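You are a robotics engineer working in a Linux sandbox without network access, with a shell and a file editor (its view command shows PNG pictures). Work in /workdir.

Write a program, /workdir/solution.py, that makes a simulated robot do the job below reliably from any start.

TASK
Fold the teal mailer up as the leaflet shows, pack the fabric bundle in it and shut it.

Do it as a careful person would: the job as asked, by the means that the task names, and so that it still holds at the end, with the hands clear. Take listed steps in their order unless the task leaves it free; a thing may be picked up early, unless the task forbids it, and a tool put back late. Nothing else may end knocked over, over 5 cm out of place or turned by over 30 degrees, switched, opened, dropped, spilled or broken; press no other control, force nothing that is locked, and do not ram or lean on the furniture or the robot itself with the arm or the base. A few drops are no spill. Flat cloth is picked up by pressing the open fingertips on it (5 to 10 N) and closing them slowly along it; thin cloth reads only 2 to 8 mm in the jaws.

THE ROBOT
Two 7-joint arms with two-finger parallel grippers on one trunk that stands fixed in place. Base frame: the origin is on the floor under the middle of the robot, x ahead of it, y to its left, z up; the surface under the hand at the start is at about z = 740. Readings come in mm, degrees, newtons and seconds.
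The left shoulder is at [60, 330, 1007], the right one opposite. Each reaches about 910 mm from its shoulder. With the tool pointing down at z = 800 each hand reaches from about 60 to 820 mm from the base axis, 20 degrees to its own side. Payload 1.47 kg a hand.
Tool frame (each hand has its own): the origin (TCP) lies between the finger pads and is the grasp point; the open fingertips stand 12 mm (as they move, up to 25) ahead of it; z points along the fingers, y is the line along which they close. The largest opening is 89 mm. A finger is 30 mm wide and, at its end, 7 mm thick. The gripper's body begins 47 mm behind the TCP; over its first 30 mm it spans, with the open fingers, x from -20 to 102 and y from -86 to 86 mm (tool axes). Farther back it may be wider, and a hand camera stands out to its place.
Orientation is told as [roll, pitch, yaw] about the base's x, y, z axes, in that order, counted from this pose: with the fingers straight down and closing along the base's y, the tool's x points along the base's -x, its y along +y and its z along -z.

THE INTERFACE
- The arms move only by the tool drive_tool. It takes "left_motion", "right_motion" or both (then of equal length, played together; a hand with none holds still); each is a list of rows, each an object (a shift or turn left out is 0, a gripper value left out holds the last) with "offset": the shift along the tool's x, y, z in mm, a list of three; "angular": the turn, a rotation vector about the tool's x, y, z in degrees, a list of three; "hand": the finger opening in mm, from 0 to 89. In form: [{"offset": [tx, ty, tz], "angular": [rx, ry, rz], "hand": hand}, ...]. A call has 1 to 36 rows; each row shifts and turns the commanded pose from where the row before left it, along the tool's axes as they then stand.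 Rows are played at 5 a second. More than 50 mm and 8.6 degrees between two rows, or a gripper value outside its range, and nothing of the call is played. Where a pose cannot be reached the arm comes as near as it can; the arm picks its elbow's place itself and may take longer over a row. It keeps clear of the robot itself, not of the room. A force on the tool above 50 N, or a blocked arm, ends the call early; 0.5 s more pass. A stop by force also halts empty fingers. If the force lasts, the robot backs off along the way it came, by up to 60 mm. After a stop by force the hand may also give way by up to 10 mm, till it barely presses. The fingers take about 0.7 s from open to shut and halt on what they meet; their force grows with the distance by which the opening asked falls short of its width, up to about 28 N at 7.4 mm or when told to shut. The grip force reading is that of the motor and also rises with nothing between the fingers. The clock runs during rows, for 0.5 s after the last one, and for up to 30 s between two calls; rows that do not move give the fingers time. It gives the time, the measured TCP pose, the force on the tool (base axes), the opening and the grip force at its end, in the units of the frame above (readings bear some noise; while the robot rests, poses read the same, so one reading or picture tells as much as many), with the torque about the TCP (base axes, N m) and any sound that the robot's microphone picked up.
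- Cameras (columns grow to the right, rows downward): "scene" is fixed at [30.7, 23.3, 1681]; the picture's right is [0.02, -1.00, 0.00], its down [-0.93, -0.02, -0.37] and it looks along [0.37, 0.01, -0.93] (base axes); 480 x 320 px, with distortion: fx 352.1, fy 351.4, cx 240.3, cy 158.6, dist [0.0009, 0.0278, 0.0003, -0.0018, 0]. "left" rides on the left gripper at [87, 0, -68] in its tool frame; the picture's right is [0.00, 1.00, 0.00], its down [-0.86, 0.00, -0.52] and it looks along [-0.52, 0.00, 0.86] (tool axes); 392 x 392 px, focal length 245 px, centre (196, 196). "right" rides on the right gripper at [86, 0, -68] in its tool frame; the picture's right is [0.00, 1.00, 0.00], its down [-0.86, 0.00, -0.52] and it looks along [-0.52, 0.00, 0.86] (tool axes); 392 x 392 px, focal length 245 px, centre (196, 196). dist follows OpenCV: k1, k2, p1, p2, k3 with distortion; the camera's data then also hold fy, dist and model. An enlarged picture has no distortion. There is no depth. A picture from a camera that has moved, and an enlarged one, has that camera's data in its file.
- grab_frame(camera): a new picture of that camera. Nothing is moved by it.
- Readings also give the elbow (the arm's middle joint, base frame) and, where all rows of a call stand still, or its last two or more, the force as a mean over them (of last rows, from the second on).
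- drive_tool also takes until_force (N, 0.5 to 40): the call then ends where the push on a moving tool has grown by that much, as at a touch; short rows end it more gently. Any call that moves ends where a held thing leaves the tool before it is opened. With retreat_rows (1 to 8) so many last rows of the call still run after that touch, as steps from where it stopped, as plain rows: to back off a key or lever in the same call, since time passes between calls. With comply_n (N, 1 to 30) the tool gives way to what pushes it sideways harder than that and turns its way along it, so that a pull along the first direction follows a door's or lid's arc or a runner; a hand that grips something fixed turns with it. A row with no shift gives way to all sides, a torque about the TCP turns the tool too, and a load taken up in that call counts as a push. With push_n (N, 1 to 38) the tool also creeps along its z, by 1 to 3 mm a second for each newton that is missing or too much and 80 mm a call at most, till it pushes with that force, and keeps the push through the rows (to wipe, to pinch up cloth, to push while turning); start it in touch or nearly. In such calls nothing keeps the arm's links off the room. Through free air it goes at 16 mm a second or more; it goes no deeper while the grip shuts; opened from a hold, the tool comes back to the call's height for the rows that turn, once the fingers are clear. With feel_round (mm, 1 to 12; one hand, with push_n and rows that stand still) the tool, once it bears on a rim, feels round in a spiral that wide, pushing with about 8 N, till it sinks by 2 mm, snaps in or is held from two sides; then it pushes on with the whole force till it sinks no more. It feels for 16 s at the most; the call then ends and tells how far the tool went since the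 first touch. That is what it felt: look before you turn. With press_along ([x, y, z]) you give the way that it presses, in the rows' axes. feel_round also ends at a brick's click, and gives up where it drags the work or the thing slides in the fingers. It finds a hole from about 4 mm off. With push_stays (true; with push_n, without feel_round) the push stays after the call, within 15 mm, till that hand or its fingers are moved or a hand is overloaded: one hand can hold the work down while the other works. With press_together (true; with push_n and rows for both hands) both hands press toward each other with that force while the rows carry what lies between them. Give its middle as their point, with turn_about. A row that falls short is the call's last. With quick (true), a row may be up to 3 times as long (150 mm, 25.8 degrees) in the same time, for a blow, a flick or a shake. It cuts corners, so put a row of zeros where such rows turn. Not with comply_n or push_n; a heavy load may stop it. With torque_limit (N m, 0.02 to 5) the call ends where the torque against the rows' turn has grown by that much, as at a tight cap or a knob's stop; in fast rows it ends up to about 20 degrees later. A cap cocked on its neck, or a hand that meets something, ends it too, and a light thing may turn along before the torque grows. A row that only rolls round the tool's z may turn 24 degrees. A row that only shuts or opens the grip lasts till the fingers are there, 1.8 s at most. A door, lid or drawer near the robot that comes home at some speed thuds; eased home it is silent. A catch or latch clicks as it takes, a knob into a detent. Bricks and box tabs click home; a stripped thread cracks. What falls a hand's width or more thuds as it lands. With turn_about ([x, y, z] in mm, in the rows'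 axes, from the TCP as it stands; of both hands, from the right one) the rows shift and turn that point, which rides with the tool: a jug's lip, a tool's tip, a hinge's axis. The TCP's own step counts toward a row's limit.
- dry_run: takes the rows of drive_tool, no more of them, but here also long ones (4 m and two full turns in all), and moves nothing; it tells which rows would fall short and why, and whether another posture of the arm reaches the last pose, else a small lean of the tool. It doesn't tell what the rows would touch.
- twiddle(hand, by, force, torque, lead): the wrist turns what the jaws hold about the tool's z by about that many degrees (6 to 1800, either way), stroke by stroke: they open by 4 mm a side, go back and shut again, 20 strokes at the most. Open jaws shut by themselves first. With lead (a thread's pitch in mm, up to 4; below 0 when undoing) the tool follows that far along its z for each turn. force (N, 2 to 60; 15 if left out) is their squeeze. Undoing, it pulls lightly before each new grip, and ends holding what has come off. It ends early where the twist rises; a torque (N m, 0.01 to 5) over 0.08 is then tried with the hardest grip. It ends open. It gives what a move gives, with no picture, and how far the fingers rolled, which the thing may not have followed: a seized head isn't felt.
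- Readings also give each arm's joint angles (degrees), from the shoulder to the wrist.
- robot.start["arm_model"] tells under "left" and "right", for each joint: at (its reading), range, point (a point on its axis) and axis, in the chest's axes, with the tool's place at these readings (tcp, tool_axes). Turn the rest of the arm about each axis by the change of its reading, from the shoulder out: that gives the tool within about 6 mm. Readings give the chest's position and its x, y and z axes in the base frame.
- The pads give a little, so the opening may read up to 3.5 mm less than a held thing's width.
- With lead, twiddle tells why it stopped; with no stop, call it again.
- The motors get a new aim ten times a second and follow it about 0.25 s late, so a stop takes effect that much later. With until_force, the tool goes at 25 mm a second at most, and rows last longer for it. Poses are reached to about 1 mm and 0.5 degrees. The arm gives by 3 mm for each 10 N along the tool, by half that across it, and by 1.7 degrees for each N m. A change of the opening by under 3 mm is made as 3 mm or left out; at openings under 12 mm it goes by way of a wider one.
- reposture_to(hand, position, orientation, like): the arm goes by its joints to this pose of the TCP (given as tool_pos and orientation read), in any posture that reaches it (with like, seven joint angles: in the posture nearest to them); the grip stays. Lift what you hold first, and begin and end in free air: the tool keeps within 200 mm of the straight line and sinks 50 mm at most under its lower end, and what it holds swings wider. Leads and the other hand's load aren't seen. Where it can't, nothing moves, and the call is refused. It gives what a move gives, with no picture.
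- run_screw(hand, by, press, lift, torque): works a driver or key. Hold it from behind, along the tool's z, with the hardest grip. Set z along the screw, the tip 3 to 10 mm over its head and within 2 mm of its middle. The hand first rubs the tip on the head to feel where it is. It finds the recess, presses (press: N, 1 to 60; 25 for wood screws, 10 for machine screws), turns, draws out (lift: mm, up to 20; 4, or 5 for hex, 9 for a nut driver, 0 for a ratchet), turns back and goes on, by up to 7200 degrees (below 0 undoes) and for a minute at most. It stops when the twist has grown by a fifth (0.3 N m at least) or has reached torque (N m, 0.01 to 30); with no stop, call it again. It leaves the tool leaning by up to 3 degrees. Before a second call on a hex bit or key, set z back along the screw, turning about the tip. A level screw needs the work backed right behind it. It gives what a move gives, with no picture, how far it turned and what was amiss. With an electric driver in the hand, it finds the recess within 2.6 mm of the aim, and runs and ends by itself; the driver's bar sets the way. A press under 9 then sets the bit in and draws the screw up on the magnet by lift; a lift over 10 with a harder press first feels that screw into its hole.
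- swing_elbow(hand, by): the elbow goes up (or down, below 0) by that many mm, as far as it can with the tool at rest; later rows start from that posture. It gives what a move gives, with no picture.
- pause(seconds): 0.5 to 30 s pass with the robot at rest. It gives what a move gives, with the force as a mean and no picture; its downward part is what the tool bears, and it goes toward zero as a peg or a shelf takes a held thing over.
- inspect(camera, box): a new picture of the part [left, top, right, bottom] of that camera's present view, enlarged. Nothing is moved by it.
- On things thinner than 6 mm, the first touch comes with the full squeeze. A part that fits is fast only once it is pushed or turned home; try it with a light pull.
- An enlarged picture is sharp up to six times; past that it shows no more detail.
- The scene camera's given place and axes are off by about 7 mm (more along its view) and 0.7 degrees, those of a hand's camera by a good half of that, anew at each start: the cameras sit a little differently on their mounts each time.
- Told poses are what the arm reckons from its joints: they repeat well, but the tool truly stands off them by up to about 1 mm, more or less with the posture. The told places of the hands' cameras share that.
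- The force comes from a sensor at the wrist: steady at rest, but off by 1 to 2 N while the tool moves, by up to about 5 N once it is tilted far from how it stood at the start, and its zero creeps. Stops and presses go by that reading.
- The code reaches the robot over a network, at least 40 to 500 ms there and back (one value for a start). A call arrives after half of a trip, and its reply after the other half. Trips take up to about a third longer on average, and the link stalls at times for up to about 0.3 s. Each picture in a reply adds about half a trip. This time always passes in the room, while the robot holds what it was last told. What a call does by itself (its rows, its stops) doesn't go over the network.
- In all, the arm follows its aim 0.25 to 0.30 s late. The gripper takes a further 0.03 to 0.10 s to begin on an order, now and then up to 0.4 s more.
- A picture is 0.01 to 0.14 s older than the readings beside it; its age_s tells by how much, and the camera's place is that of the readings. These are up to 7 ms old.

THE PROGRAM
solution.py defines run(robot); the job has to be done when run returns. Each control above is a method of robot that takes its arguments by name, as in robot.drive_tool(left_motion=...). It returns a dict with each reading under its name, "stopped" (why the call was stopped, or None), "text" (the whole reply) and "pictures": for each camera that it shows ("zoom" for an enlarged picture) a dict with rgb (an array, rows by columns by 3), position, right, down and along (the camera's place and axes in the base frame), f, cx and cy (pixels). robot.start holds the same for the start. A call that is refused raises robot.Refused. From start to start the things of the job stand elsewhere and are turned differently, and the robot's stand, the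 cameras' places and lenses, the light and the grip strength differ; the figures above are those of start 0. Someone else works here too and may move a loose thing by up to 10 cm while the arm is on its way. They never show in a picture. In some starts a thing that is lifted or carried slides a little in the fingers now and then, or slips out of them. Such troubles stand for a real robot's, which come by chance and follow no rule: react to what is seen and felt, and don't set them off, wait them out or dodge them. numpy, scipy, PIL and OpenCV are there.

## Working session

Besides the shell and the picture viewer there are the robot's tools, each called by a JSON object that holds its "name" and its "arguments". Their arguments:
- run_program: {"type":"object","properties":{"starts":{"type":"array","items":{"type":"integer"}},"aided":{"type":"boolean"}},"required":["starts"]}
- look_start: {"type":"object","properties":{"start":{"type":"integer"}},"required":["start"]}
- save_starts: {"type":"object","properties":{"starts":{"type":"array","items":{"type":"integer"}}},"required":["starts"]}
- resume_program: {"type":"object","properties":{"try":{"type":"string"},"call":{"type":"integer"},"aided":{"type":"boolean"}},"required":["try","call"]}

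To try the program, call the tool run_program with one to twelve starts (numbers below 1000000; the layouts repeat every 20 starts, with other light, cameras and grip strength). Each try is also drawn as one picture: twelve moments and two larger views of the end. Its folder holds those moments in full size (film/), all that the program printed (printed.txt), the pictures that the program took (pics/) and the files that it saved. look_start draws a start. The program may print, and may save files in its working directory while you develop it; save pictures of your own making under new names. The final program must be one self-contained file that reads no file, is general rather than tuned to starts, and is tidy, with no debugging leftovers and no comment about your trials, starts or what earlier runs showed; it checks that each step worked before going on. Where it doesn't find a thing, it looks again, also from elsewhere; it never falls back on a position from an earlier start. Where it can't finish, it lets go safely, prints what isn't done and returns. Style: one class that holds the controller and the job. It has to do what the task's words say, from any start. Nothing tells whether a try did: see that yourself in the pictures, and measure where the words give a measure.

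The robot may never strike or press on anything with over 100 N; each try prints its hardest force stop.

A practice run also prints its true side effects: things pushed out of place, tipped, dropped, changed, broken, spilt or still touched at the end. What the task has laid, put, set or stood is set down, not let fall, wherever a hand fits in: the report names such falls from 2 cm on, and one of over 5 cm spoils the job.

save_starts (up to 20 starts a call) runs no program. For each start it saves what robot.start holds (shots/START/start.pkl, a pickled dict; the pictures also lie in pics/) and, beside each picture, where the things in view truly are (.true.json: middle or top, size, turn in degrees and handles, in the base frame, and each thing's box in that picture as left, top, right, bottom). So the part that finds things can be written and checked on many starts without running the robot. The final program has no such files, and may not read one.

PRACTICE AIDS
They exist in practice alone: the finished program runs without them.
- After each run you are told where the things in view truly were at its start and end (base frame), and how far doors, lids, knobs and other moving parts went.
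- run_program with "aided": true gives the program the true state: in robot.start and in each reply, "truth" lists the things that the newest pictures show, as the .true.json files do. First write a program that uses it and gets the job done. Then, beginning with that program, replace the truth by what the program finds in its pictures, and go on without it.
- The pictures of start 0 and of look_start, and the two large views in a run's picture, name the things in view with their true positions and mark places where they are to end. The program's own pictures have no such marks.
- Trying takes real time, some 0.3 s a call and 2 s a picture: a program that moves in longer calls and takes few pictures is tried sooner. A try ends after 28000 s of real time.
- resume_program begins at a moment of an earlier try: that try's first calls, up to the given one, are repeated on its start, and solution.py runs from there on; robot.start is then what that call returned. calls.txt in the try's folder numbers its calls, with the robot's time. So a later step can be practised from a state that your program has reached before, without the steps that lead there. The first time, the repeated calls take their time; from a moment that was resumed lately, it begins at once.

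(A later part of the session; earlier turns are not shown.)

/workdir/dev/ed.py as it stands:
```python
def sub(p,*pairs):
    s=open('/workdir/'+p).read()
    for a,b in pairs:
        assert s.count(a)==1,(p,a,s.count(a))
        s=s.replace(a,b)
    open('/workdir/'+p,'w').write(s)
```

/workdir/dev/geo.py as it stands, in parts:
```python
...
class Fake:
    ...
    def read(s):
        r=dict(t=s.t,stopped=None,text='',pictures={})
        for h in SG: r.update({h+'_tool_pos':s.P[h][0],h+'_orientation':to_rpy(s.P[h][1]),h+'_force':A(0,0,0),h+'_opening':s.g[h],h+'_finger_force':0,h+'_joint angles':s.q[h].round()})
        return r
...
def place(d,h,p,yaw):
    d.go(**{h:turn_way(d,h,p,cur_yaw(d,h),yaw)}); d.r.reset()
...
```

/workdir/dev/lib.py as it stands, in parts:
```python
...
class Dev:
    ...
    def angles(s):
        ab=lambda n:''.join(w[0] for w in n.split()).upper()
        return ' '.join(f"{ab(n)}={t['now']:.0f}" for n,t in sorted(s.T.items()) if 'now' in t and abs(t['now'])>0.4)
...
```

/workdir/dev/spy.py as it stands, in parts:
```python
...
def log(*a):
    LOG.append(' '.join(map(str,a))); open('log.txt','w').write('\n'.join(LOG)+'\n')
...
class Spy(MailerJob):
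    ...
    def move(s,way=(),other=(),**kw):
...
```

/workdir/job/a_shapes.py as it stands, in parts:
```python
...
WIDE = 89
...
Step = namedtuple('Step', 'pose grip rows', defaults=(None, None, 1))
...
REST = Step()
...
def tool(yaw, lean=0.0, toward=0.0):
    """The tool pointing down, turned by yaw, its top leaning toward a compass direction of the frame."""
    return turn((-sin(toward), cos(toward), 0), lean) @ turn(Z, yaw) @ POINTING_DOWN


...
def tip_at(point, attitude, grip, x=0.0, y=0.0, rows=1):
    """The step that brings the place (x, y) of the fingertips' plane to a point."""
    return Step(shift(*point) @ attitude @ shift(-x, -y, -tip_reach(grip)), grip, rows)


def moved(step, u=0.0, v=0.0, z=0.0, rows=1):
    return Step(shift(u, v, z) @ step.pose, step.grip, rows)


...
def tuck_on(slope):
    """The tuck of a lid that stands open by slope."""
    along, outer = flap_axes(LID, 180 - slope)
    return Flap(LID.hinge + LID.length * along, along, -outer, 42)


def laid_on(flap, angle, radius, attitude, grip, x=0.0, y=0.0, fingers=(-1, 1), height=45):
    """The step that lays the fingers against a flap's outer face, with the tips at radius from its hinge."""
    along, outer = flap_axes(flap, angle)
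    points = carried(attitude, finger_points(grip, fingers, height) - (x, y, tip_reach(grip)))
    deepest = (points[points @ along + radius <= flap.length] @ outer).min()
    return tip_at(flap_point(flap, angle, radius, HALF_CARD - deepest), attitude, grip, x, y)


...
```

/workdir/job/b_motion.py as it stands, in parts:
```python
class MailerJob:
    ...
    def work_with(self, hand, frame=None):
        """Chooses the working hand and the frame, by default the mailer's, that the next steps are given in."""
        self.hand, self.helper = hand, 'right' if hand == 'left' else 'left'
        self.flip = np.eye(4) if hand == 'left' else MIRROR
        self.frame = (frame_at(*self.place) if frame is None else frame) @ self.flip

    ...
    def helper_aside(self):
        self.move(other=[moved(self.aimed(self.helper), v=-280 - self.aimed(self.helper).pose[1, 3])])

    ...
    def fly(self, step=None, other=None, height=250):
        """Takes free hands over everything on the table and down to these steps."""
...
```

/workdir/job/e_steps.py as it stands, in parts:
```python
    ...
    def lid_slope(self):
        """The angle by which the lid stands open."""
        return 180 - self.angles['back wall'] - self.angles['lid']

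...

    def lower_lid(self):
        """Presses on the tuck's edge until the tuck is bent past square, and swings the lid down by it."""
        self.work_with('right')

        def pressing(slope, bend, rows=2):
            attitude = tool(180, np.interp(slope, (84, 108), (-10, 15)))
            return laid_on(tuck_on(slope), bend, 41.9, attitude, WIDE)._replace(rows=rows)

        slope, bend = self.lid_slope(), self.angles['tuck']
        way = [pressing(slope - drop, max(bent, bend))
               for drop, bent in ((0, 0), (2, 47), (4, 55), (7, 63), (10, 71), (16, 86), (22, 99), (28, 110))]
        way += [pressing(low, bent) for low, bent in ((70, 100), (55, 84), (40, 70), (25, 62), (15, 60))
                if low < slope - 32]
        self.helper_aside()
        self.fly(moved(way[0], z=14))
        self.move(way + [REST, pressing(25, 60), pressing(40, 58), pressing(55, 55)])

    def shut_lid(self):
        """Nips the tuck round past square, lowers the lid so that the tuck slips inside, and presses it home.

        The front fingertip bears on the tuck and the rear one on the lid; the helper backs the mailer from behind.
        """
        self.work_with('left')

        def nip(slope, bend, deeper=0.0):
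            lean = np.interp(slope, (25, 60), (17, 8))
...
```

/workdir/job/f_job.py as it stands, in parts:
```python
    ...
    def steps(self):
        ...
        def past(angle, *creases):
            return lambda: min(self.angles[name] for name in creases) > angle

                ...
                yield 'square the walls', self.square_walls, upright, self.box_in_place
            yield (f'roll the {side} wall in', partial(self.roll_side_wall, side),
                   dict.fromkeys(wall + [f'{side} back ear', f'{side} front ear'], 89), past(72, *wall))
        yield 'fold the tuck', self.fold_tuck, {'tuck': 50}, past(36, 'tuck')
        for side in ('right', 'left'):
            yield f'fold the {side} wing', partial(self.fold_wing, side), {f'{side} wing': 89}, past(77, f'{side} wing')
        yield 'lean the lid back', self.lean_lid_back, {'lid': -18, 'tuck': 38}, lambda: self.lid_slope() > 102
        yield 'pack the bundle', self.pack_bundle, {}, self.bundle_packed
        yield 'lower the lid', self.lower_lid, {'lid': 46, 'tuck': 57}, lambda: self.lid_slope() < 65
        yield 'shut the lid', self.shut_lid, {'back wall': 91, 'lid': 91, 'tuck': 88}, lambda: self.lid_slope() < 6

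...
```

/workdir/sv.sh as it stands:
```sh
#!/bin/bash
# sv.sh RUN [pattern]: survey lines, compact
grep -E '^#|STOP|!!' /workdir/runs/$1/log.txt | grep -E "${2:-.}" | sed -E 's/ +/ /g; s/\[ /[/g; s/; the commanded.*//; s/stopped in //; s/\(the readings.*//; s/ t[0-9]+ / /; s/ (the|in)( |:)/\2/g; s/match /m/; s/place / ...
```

```bash
cd /workdir && cat > lgs.sh <<'EOF'
#!/bin/bash
# lgs.sh RUN from-pattern : compact log for lid work
sed -n "/$2/,\$p" /workdir/runs/$1/log.txt | grep -v -E ' (fly|look_roun|let_go|helper_as) ' | sed -z 's/\n  *peek//g' | sed -E 's/ +/ /g; s/\[ /[/g; s/(L|R)(OW|WT|IW|FE|BE|W)=[0-9]+(\([-+0-9]+\))? ?//g; s/FW=[0-9]+ //; s/tilt 0(.0)? //; s/\]g[0-9]+ (BW|L=|T=|FW|F=)/] \1/; s/ (lower_lid|shut_lid) / /' | cut -c1-${W:-170}
EOF
chmod +x lgs.sh; for s in 17 25; do echo == $s; ./lgs.sh 063_start$s 'pack the bundle' | tac | sed '/#.*lower the lid/q' | tac; done
```

```text
== 17
#23 call 354 t782 lower the lid: place [399.1 0.5 -2.5] err [-0.9 1.1 -0.8] match 0.93 BW=91 L=26 T=55 
 356 H[-5.5 -0.3 162.2]F[-0.7 0.2 -0.1]g28 O[69.7 -0. 27.6]F[0. -0.2 0.7] BW=91 L=26 T=55 [0.1 -0.9 0.6]
 358 H[-33.4 0.4 117. ]F[-1. 0.1 0.9]g33 O[69.8 -0.1 27.8]F[-0.3 -0.3 0.3] BW=91 L=44 T=63 [0.7 -0.9 0.6]
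 360 H[-42.7 0.1 77.4]F[-2.3 0.3 2.3]g46 O[70. -0.1 27.8]F[0.1 -0.5 0.6] BW=92 L=63 T=69 [0.9 -1.5 0.3]
 362 H[-32.5 0.3 80.3]F[-4.4 -0.2 1.6]g42 O[70.8 -0.3 28.3]F[2.4 -0.6 0.6] BW=92 L=60 T=85 [2.3 -1.5 0.1]
 364 H[-26.3 0.1 82.8]F[-6. 0.1 2.8]g39 O[71. -0.3 28.3]F[2.7 -0.4 0.7] BW=91 L=57 T=98 [2.3 -1.5 0.1]
 366 H[-25.9 0.2 83.2]F[-5.9 -0.4 2.5]g39 O[71.1 -0.2 28.3]F[2.9 -0.4 0.6] BW=91 L=57 T=98 [2.5 -1.3 -0.1]
 STOP stopped in row 3 (left hand): the held thing left the tool; the commanded pose is now the measured one
 369 H[-20.3 -0.1 81.5]F[-6.7 0.9 4.3]g36 O[71.7 -0.6 28.5]F[3.6 -0.4 0.8] BW=91 L=57 T=113 [2.9 -1.7 -0.3]
 371 H[-19.6 -0.3 72.2]F[-5.7 1.7 4.3]g39 O[71.6 -0.6 28.5]F[3.6 -0.5 1. ] BW=91 L=62 T=116 [2.9 -1.7 -0.3]
 373 H[-19.6 -0.3 72.2]F[-5.7 1.6 4.3]g39 O[71.6 -0.6 28.5]F[3.3 -0.9 1.1] BW=91 L=62 T=116 [2.9 -1.7 -0.3]
 375 H[-19.9 -0.3 65.6]F[-6.1 0.5 5.2]g46 O[71.6 -0.6 28.5]F[3.5 -0.4 1.2] BW=91 L=65 T=111 [2.9 -1.7 -0.3]
 377 H[-18.7 -0.6 61.1]F[-6.2 0.9 5.1]g51 O[71.6 -0.6 28.5]F[3.4 -0.6 1. ] BW=92 L=68 T=110 [2.9 -1.7 -0.3]
 379 H[-28.2 0.1 62.3]F[-0.2 1.3 4.3]g63 O[69.4 -0. 27.3]F[-0.4 -0.3 0.5] BW=92 L=69 T=102 [-0.1 -1.7 -0.3]
 381 H[-43.9 0.3 61.3]F[-0.1 0.6 4.1]g89 O[69.5 -0.1 27.4]F[-0.5 -0.3 0.6] BW=92 L=74 T=100 [-3.1 -2.3 -0.3]
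 383 H[-44.1 0.3 56. ]F[0.2 0.9 4. ]g89 O[69.5 -0.1 27.3]F[-0.2 -0.2 0.6] BW=92 L=80 T=98 [-3.1 -2.3 -0.3]
 385 H[-44.8 -0.1 51.5]F[0.2 0.6 4.1]g89 O[69.5 -0.1 27.3]F[-0.1 -0.3 0.6] BW=92 L=86 T=94 [-3.1 -2.3 -0.3]
 387 H[-43.8 0.1 49. ]F[1. 0.8 5.7]g90 O[69.5 -0.1 27.3]F[-0.3 -0.4 0.6] BW=92 L=88 T=91 [-3.1 -2.3 -0.3]
 389 nudge H[-43.1 0.2 45.8]F[1.8 1.5 7.1]g90 O[69.5 -0.1 27.3]F[-0.3 -0.3 0.5]g89
 390 nudge H[-41.1 -0.1 44.8]F[3. 2.7 9.5]g90 O[69.5 -0.1 27.3]F[-0.2 -0.4 0.5]g89
 391 nudge H[-40.6 -0.3 44. ]F[2.8 4. 12.7]g90 O[69.4 -0.1 27.4]F[-0.5 -0.3 0.6]g89
 392 nudge H[-40.1 -0.5 43.9]F[3.1 4.4 13.3]g90 O[69.5 -0.1 27.4]F[-0.5 -0.3 0.5]g89
 393 H[-46.1 -0.2 74.6]F[-0.3 0.2 0.1]g88 O[102.7 0.1 42.9]F[-0.4 -0.3 0.5] BW=92 L=91 T=88 [-4.1 -2.5 -0.4]
#24 call 398 t827 shut the lid: place [394.3 -0.7 -2.9] err [-0.7 1.3 -0.1] match 0.97 BW=92 L=91 T=88 
== 25
#23 call 350 t767 lower the lid: place [408.2 -0.7 -0.8] err [0.2 -0.1 -0.3] match 0.94 BW=91 L=26 T=56 
 352 H[-6.1 0.2 161.3]F[-0.1 -0.5 -0.1]g28 O[69.1 0.2 28.3]F[0.3 -0.1 0.7] BW=91 L=26 T=56 [-0.2 0.1 0.3]
 354 H[-32.9 -0. 116.9]F[-0.3 0.2 1.1]g33 O[69.4 0. 28.1]F[0. -0.1 0.8] BW=91 L=45 T=63 [-0.2 0.3 0.3]
 356 H[-43.1 -0.3 77.2]F[-1.1 0.4 2.9]g46 O[69.3 0.1 28.2]F[0. -0.1 0.9] BW=92 L=64 T=69 [1.6 0.1 0.1]
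 358 H[-31.9 0.4 80.8]F[-3. -0.8 2.1]g44 O[70.4 -0.3 28.5]F[2.9 -0.3 1.1] BW=92 L=59 T=85 [3.8 0.5 -0.3]
 STOP stopped in row 4 (left hand): the held thing left the tool; the commanded pose is now the measured one
 361 H[-25.4 -0.2 83.1]F[-5. 0.7 4.2]g39 O[70.9 -0.3 28.5]F[3.5 -0. 1.6] BW=91 L=57 T=97 [3.8 -0.1 -0.3]
 363 H[-25.4 -0.2 83.1]F[-4.9 0.7 4.2]g39 O[70.9 -0.3 28.5]F[3.4 0.1 1.5] BW=91 L=57 T=97 [3.8 -0.1 -0.3]
 365 H[-20.7 -0.6 81.9]F[-6.4 0. 4.6]g36 O[71.7 -0.5 28.5]F[4.6 -0.2 1.4] BW=91 L=58 T=109 [4.8 -0.3 -0.3]
 367 H[-20. -0.8 71.9]F[-5.5 -1.7 3.3]g38 O[71.7 -0.5 28.5]F[4.4 -0. 1.2] BW=91 L=64 T=114 [4.8 -0.3 -0.3]
 369 H[-20. -0.7 71.9]F[-5.4 -1.6 3.2]g38 O[71.7 -0.5 28.5]F[4.6 -0.2 1.2] BW=91 L=64 T=114 [4.8 -0.3 -0.3]
 371 H[-20.1 -0.6 63.4]F[-4.8 -0.6 2.3]g46 O[71.6 -0.5 28.5]F[4.2 -0.1 1.4] BW=91 L=69 T=109 [4.8 -0.3 -0.3]
 373 H[-19.9 -0.6 58.3]F[-4.6 -1. 2.2]g50 O[71.6 -0.5 28.5]F[4.2 -0.1 1.4] BW=91 L=72 T=106 [4.8 -0.3 -0.3]
 375 H[-29.1 0.1 60.7]F[0.6 0.6 2.2]g63 O[69.4 -0.3 27.4]F[0.1 0.2 0.5] BW=91 L=72 T=101 [0.8 -0.3 -0.3]
 377 H[-43.4 -1.5 62.9]F[1.6 -0.3 5.5]g89 O[69.5 -0.3 27.4]F[0.1 0.1 0.6] BW=91 L=72 T=101 [-2.2 -2.9 -0.4]
 379 H[-45. -1.3 55.8]F[0.3 -0.9 4.4]g89 O[69.5 -0.3 27.4]F[0.3 -0.1 0.6] BW=91 L=81 T=97 [-2.2 -2.9 -0.4]
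 381 H[-45.2 -1.3 52.6]F[0.2 0.2 4.4]g89 O[69.5 -0.3 27.4]F[0.2 0.1 0.5] BW=91 L=85 T=94 [-2.2 -2.9 -0.4]
 383 H[-44.9 -1.3 49.8]F[0.3 -0.8 5.2]g89 O[69.5 -0.3 27.4]F[0.3 0. 0.7] BW=91 L=88 T=92 [-2.2 -2.9 -0.4]
 385 nudge H[-43.3 -1.4 45.8]F[0.9 -0.4 6.6]g90 O[69.5 -0.4 27.4]F[0.2 -0.1 0.6]g89
 386 nudge H[-41.5 -1.4 44.6]F[3. 0.8 9.5]g90 O[69.5 -0.3 27.4]F[0.5 -0.1 0.6]g89
 387 nudge H[-40.5 -1.7 43.7]F[2.5 2.1 12.7]g90 O[69.4 -0.3 27.5]F[0.2 0.1 0.6]g89
 388 nudge H[-40.4 -1.7 43.6]F[2.4 1.2 13.1]g90 O[69.4 -0.3 27.5]F[0.2 0.1 0.6]g89
 389 H[-46.5 0. 74.4]F[-0.3 -0.4 -0.1]g89 O[102.8 0. 42.4]F[0. -0.2 0.4] BW=91 L=91 T=88 [-2.2 -2.9 -0.4]
#24 call 394 t813 shut the lid: place [406.3 -3.4 -1.4] err [0.3 0.2 -0.1] match 0.98 BW=91 L=91 T=88 
```

```bash
cd /workdir && cat > /tmp/e2.py <<'EOF'
exec(open('/workdir/dev/ed.py').read())
s=open('job/e_steps.py').read()
i=s.index('    def lower_lid(self):'); j=s.index('    def shut_lid(self):')
s=s[:i]+'''    def bend_tuck(self):
        """Presses down on the tuck's edge, which brings the lid upright and bends the tuck past square."""
        self.work_with('right')
        slope, bend = self.lid_slope(), self.angles['tuck']
        way = [laid_on(tuck_on(slope - drop), max(bent, bend), 41.9, tool(180, max(15 - drop, -10)), WIDE)
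               for drop, bent in ((0, 0), (2, 47), (4, 55), (7, 63), (10, 71), (16, 86), (21, 99), (26, 111))]
        self.helper_aside()
        self.fly(moved(way[0], z=14))
        self.move([step._replace(rows=2) for step in way] + [Step(rows=2)] + way[-2:2:-1] + [moved(way[3], z=14)])

    def lower_lid(self):
        """Swings the lid down with the fingertips flat on its far crease; a push from above leaves the box in place."""
        self.work_with('right')

        def on_crease(slope, rows=2):
            return tip_at(tuck_on(slope).hinge + (-10, 0, 2), tool(180), WIDE, rows=rows)

        slope = self.lid_slope()
        self.helper_aside()
        self.fly(moved(on_crease(slope), z=32))
        self.move([moved(on_crease(slope), z=20, rows=2)] + [on_crease(low, 3) for low in np.linspace(slope - 7, 12, 9)]
                  + [REST] + [on_crease(low, 1) for low in range(20, 61, 10)])

'''+s[j:]
open('job/e_steps.py','w').write(s)
sub('job/f_job.py',
("""        yield 'lower the lid', self.lower_lid, {'lid': 46, 'tuck': 57}, lambda: self.lid_slope() < 65
""","""        yield 'bend the tuck again', self.bend_tuck, {'back wall': 91, 'lid': 0, 'tuck': 54}, past(44, 'tuck')
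        yield 'lower the lid', self.lower_lid, {'lid': 44}, lambda: self.lid_slope() < 65
"""))
EOF
python3 /tmp/e2.py && cat > dev/m.py <<'EOF'
def run(robot):
    Spy.PEEK=('lower_lid','shut_lid'); Spy.CHUNK=2
    Spy(robot).run()
EOF
./mk.sh dev; for s in 13 14 16 17 18 19 23 25; do echo == $s; grep -E 'STOP|Trouble' runs/063_start$s/log.txt runs/063_start$s/printed.txt | cut -d: -f2- | cut -c1-110 | grep -v 'held thing' ; grep -E '^#[0-9]' runs/063_start$s/log.txt | sed -E 's/^#[0-9]+ call [0-9]+ t[0-9]+ ([^:]*):.*/\1/' | uniq -c | awk '$1>1' | grep -v lower; ./sv.sh 063_start$s 'square the|roll the left' | sed -E 's/R[FB]E=[0-9]+(\([-+0-9]+\))? ?//g' | cut -c1-150; done
```

```text
== 13
  STOP stopped in row 3 (right hand): the force on the tool changed by as much as was asked; the commanded pos
  STOP stopped in row 3 (right hand): the force on the tool changed by as much as was asked; the commanded pos
#12 call 162 square walls: [364.7 -2.8 0.3] err [-0.3 0.5 0.8] m0.84 FW=87 BW=92 LBE=87(-7) LOW=38(+11) LWT=14(-12) LIW=4(-3)
#13 call 178 roll left wall: [365.8 -2.7 0.5] err [0.8 -0.4 0.5] m0.93 LWT=86(+3) LIW=93(-4) 
== 14
  STOP stopped in row 3 (right hand): the force on the tool changed by as much as was asked; the commanded pos
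  STOP stopped in row 7 (right hand): the force on the tool passed its limit at 50 N (the readings are from af
  STOP stopped in row 30 (right hand): the force on the tool passed its limit at 50 N (the readings are from a
  STOP stopped in row 3 (right hand): the force on the tool changed by as much as was asked; the commanded pos
  STOP stopped in row 3 (right hand): the force on the tool changed by as much as was asked; the commanded pos
#12 call 167 square walls: [363.8 0.9 0.5] err [-1.2 1.9 0.5] m0.86 FW=88 BW=92 LFE=83(-4) LBE=88(-7) LOW=39 LWT=7(+5) LIW=13
#13 call 184 roll left wall: [365. 1.1 0.9] err [-0.3 1.2 0. ] m0.91 FW=88 LW=4(-4) LWT=89 LIW=90
== 16
  STOP stopped in row 3 (right hand): the force on the tool changed by as much as was asked; the commanded pos
  STOP stopped in row 3 (right hand): the force on the tool changed by as much as was asked; the commanded pos
#12 call 168 square walls: [364.8 0.4 0. ] err [-0.2 0.5 0. ] m0.87 FW=88 BW=92 LFE=83(-4) LBE=88(-7) LOW=39 LWT=5(+7) LIW=15(-3) 
#13 call 185 roll left wall: [365. 0.3 0.6] err [-0. -0. 0.] m0.91 FW=88 LW=4(-4) LWT=88 LIW=91 
== 17
  STOP stopped in row 3 (right hand): the force on the tool changed by as much as was asked; the commanded pos
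  STOP stopped in row 7 (right hand): the force on the tool passed its limit at 50 N (the readings are from af
  STOP stopped in row 29 (right hand): the force on the tool passed its limit at 50 N (the readings are from a
#12 call 167 square walls: [363.1 0.8 -0.2] err [-1. 1.6 0.1] m0.87 FW=87 BW=92 LBE=88(-8) LOW=39 LWT=8(+3) LIW=13 
#13 call 184 roll left wall: [365.2 0.1 -0.1] err [-0.5 0.4 0.2] m0.92 FW=88 LW=4(-4) LWT=91 LIW=88 
== 18
  STOP stopped in row 3 (right hand): the force on the tool changed by as much as was asked; the commanded pos
#11 call 144 square walls: [364.8 -0.1 -0.1] err [-0.2 0.9 -0.1] m0.87 FW=88 BW=92 LFE=82(-4) LBE=88(-8) LOW=40 LWT=16(-5) LIW=3(+7)
#12 call 160 roll left wall: [364.7 0.4 0.5] err [0.7 0.1 -0. ] m0.94 L=0(-3) LW=4(-4) LWT=88 LIW=91
== 19
  STOP stopped in row 3 (right hand): the force on the tool changed by as much as was asked; the commanded pos
  STOP stopped in row 3 (right hand): the force on the tool changed by as much as was asked; the commanded pos
#12 call 167 square walls: [363.3 1.1 0.3] err [-2.7 -0.4 -0.3] m0.92 FW=88 BW=92 LBE=88(-8) LOW=41 LWT=16(-5) LIW=3(+5)
#13 call 184 roll left wall: [362.9 0.7 1.2] err [-1.1 -1.1 0.1] m0.92 FW=88 LW=3(-3) LWT=88 LIW=92(-3)
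== 23
  STOP stopped in row 3 (right hand): the force on the tool changed by as much as was asked; the commanded pos
  STOP stopped in row 3 (right hand): the force on the tool changed by as much as was asked; the commanded pos
#12 call 163 square walls: [365.2 0.9 0.5] err [-0.7 0.4 -0. ] m0.86 FW=89 BW=92 LFE=84(-5) LBE=87(-8) LOW=39 LWT=8(+3) LIW=12
#13 call 180 roll left wall: [365.7 0.8 0.4] err [-0. -0.3 0.1] m0.93 FW=88 LWT=88 LIW=91
== 25
  STOP stopped in row 3 (right hand): the force on the tool changed by as much as was asked; the commanded pos
  STOP stopped in row 3 (right hand): the force on the tool changed by as much as was asked; the commanded pos
#12 call 169 square walls: [366. 1.3 -0.2] err [-0. 0.4 -0.2] m0.86 FW=88 BW=91 LFE=82(-6) LBE=86(-5) LOW=39 LWT=12 LIW=8
#13 call 186 roll left wall: [366.8 1.4 -0. ] err [0.8 -0.6 -0. ] m0.91 LWT=89 LIW=90
```

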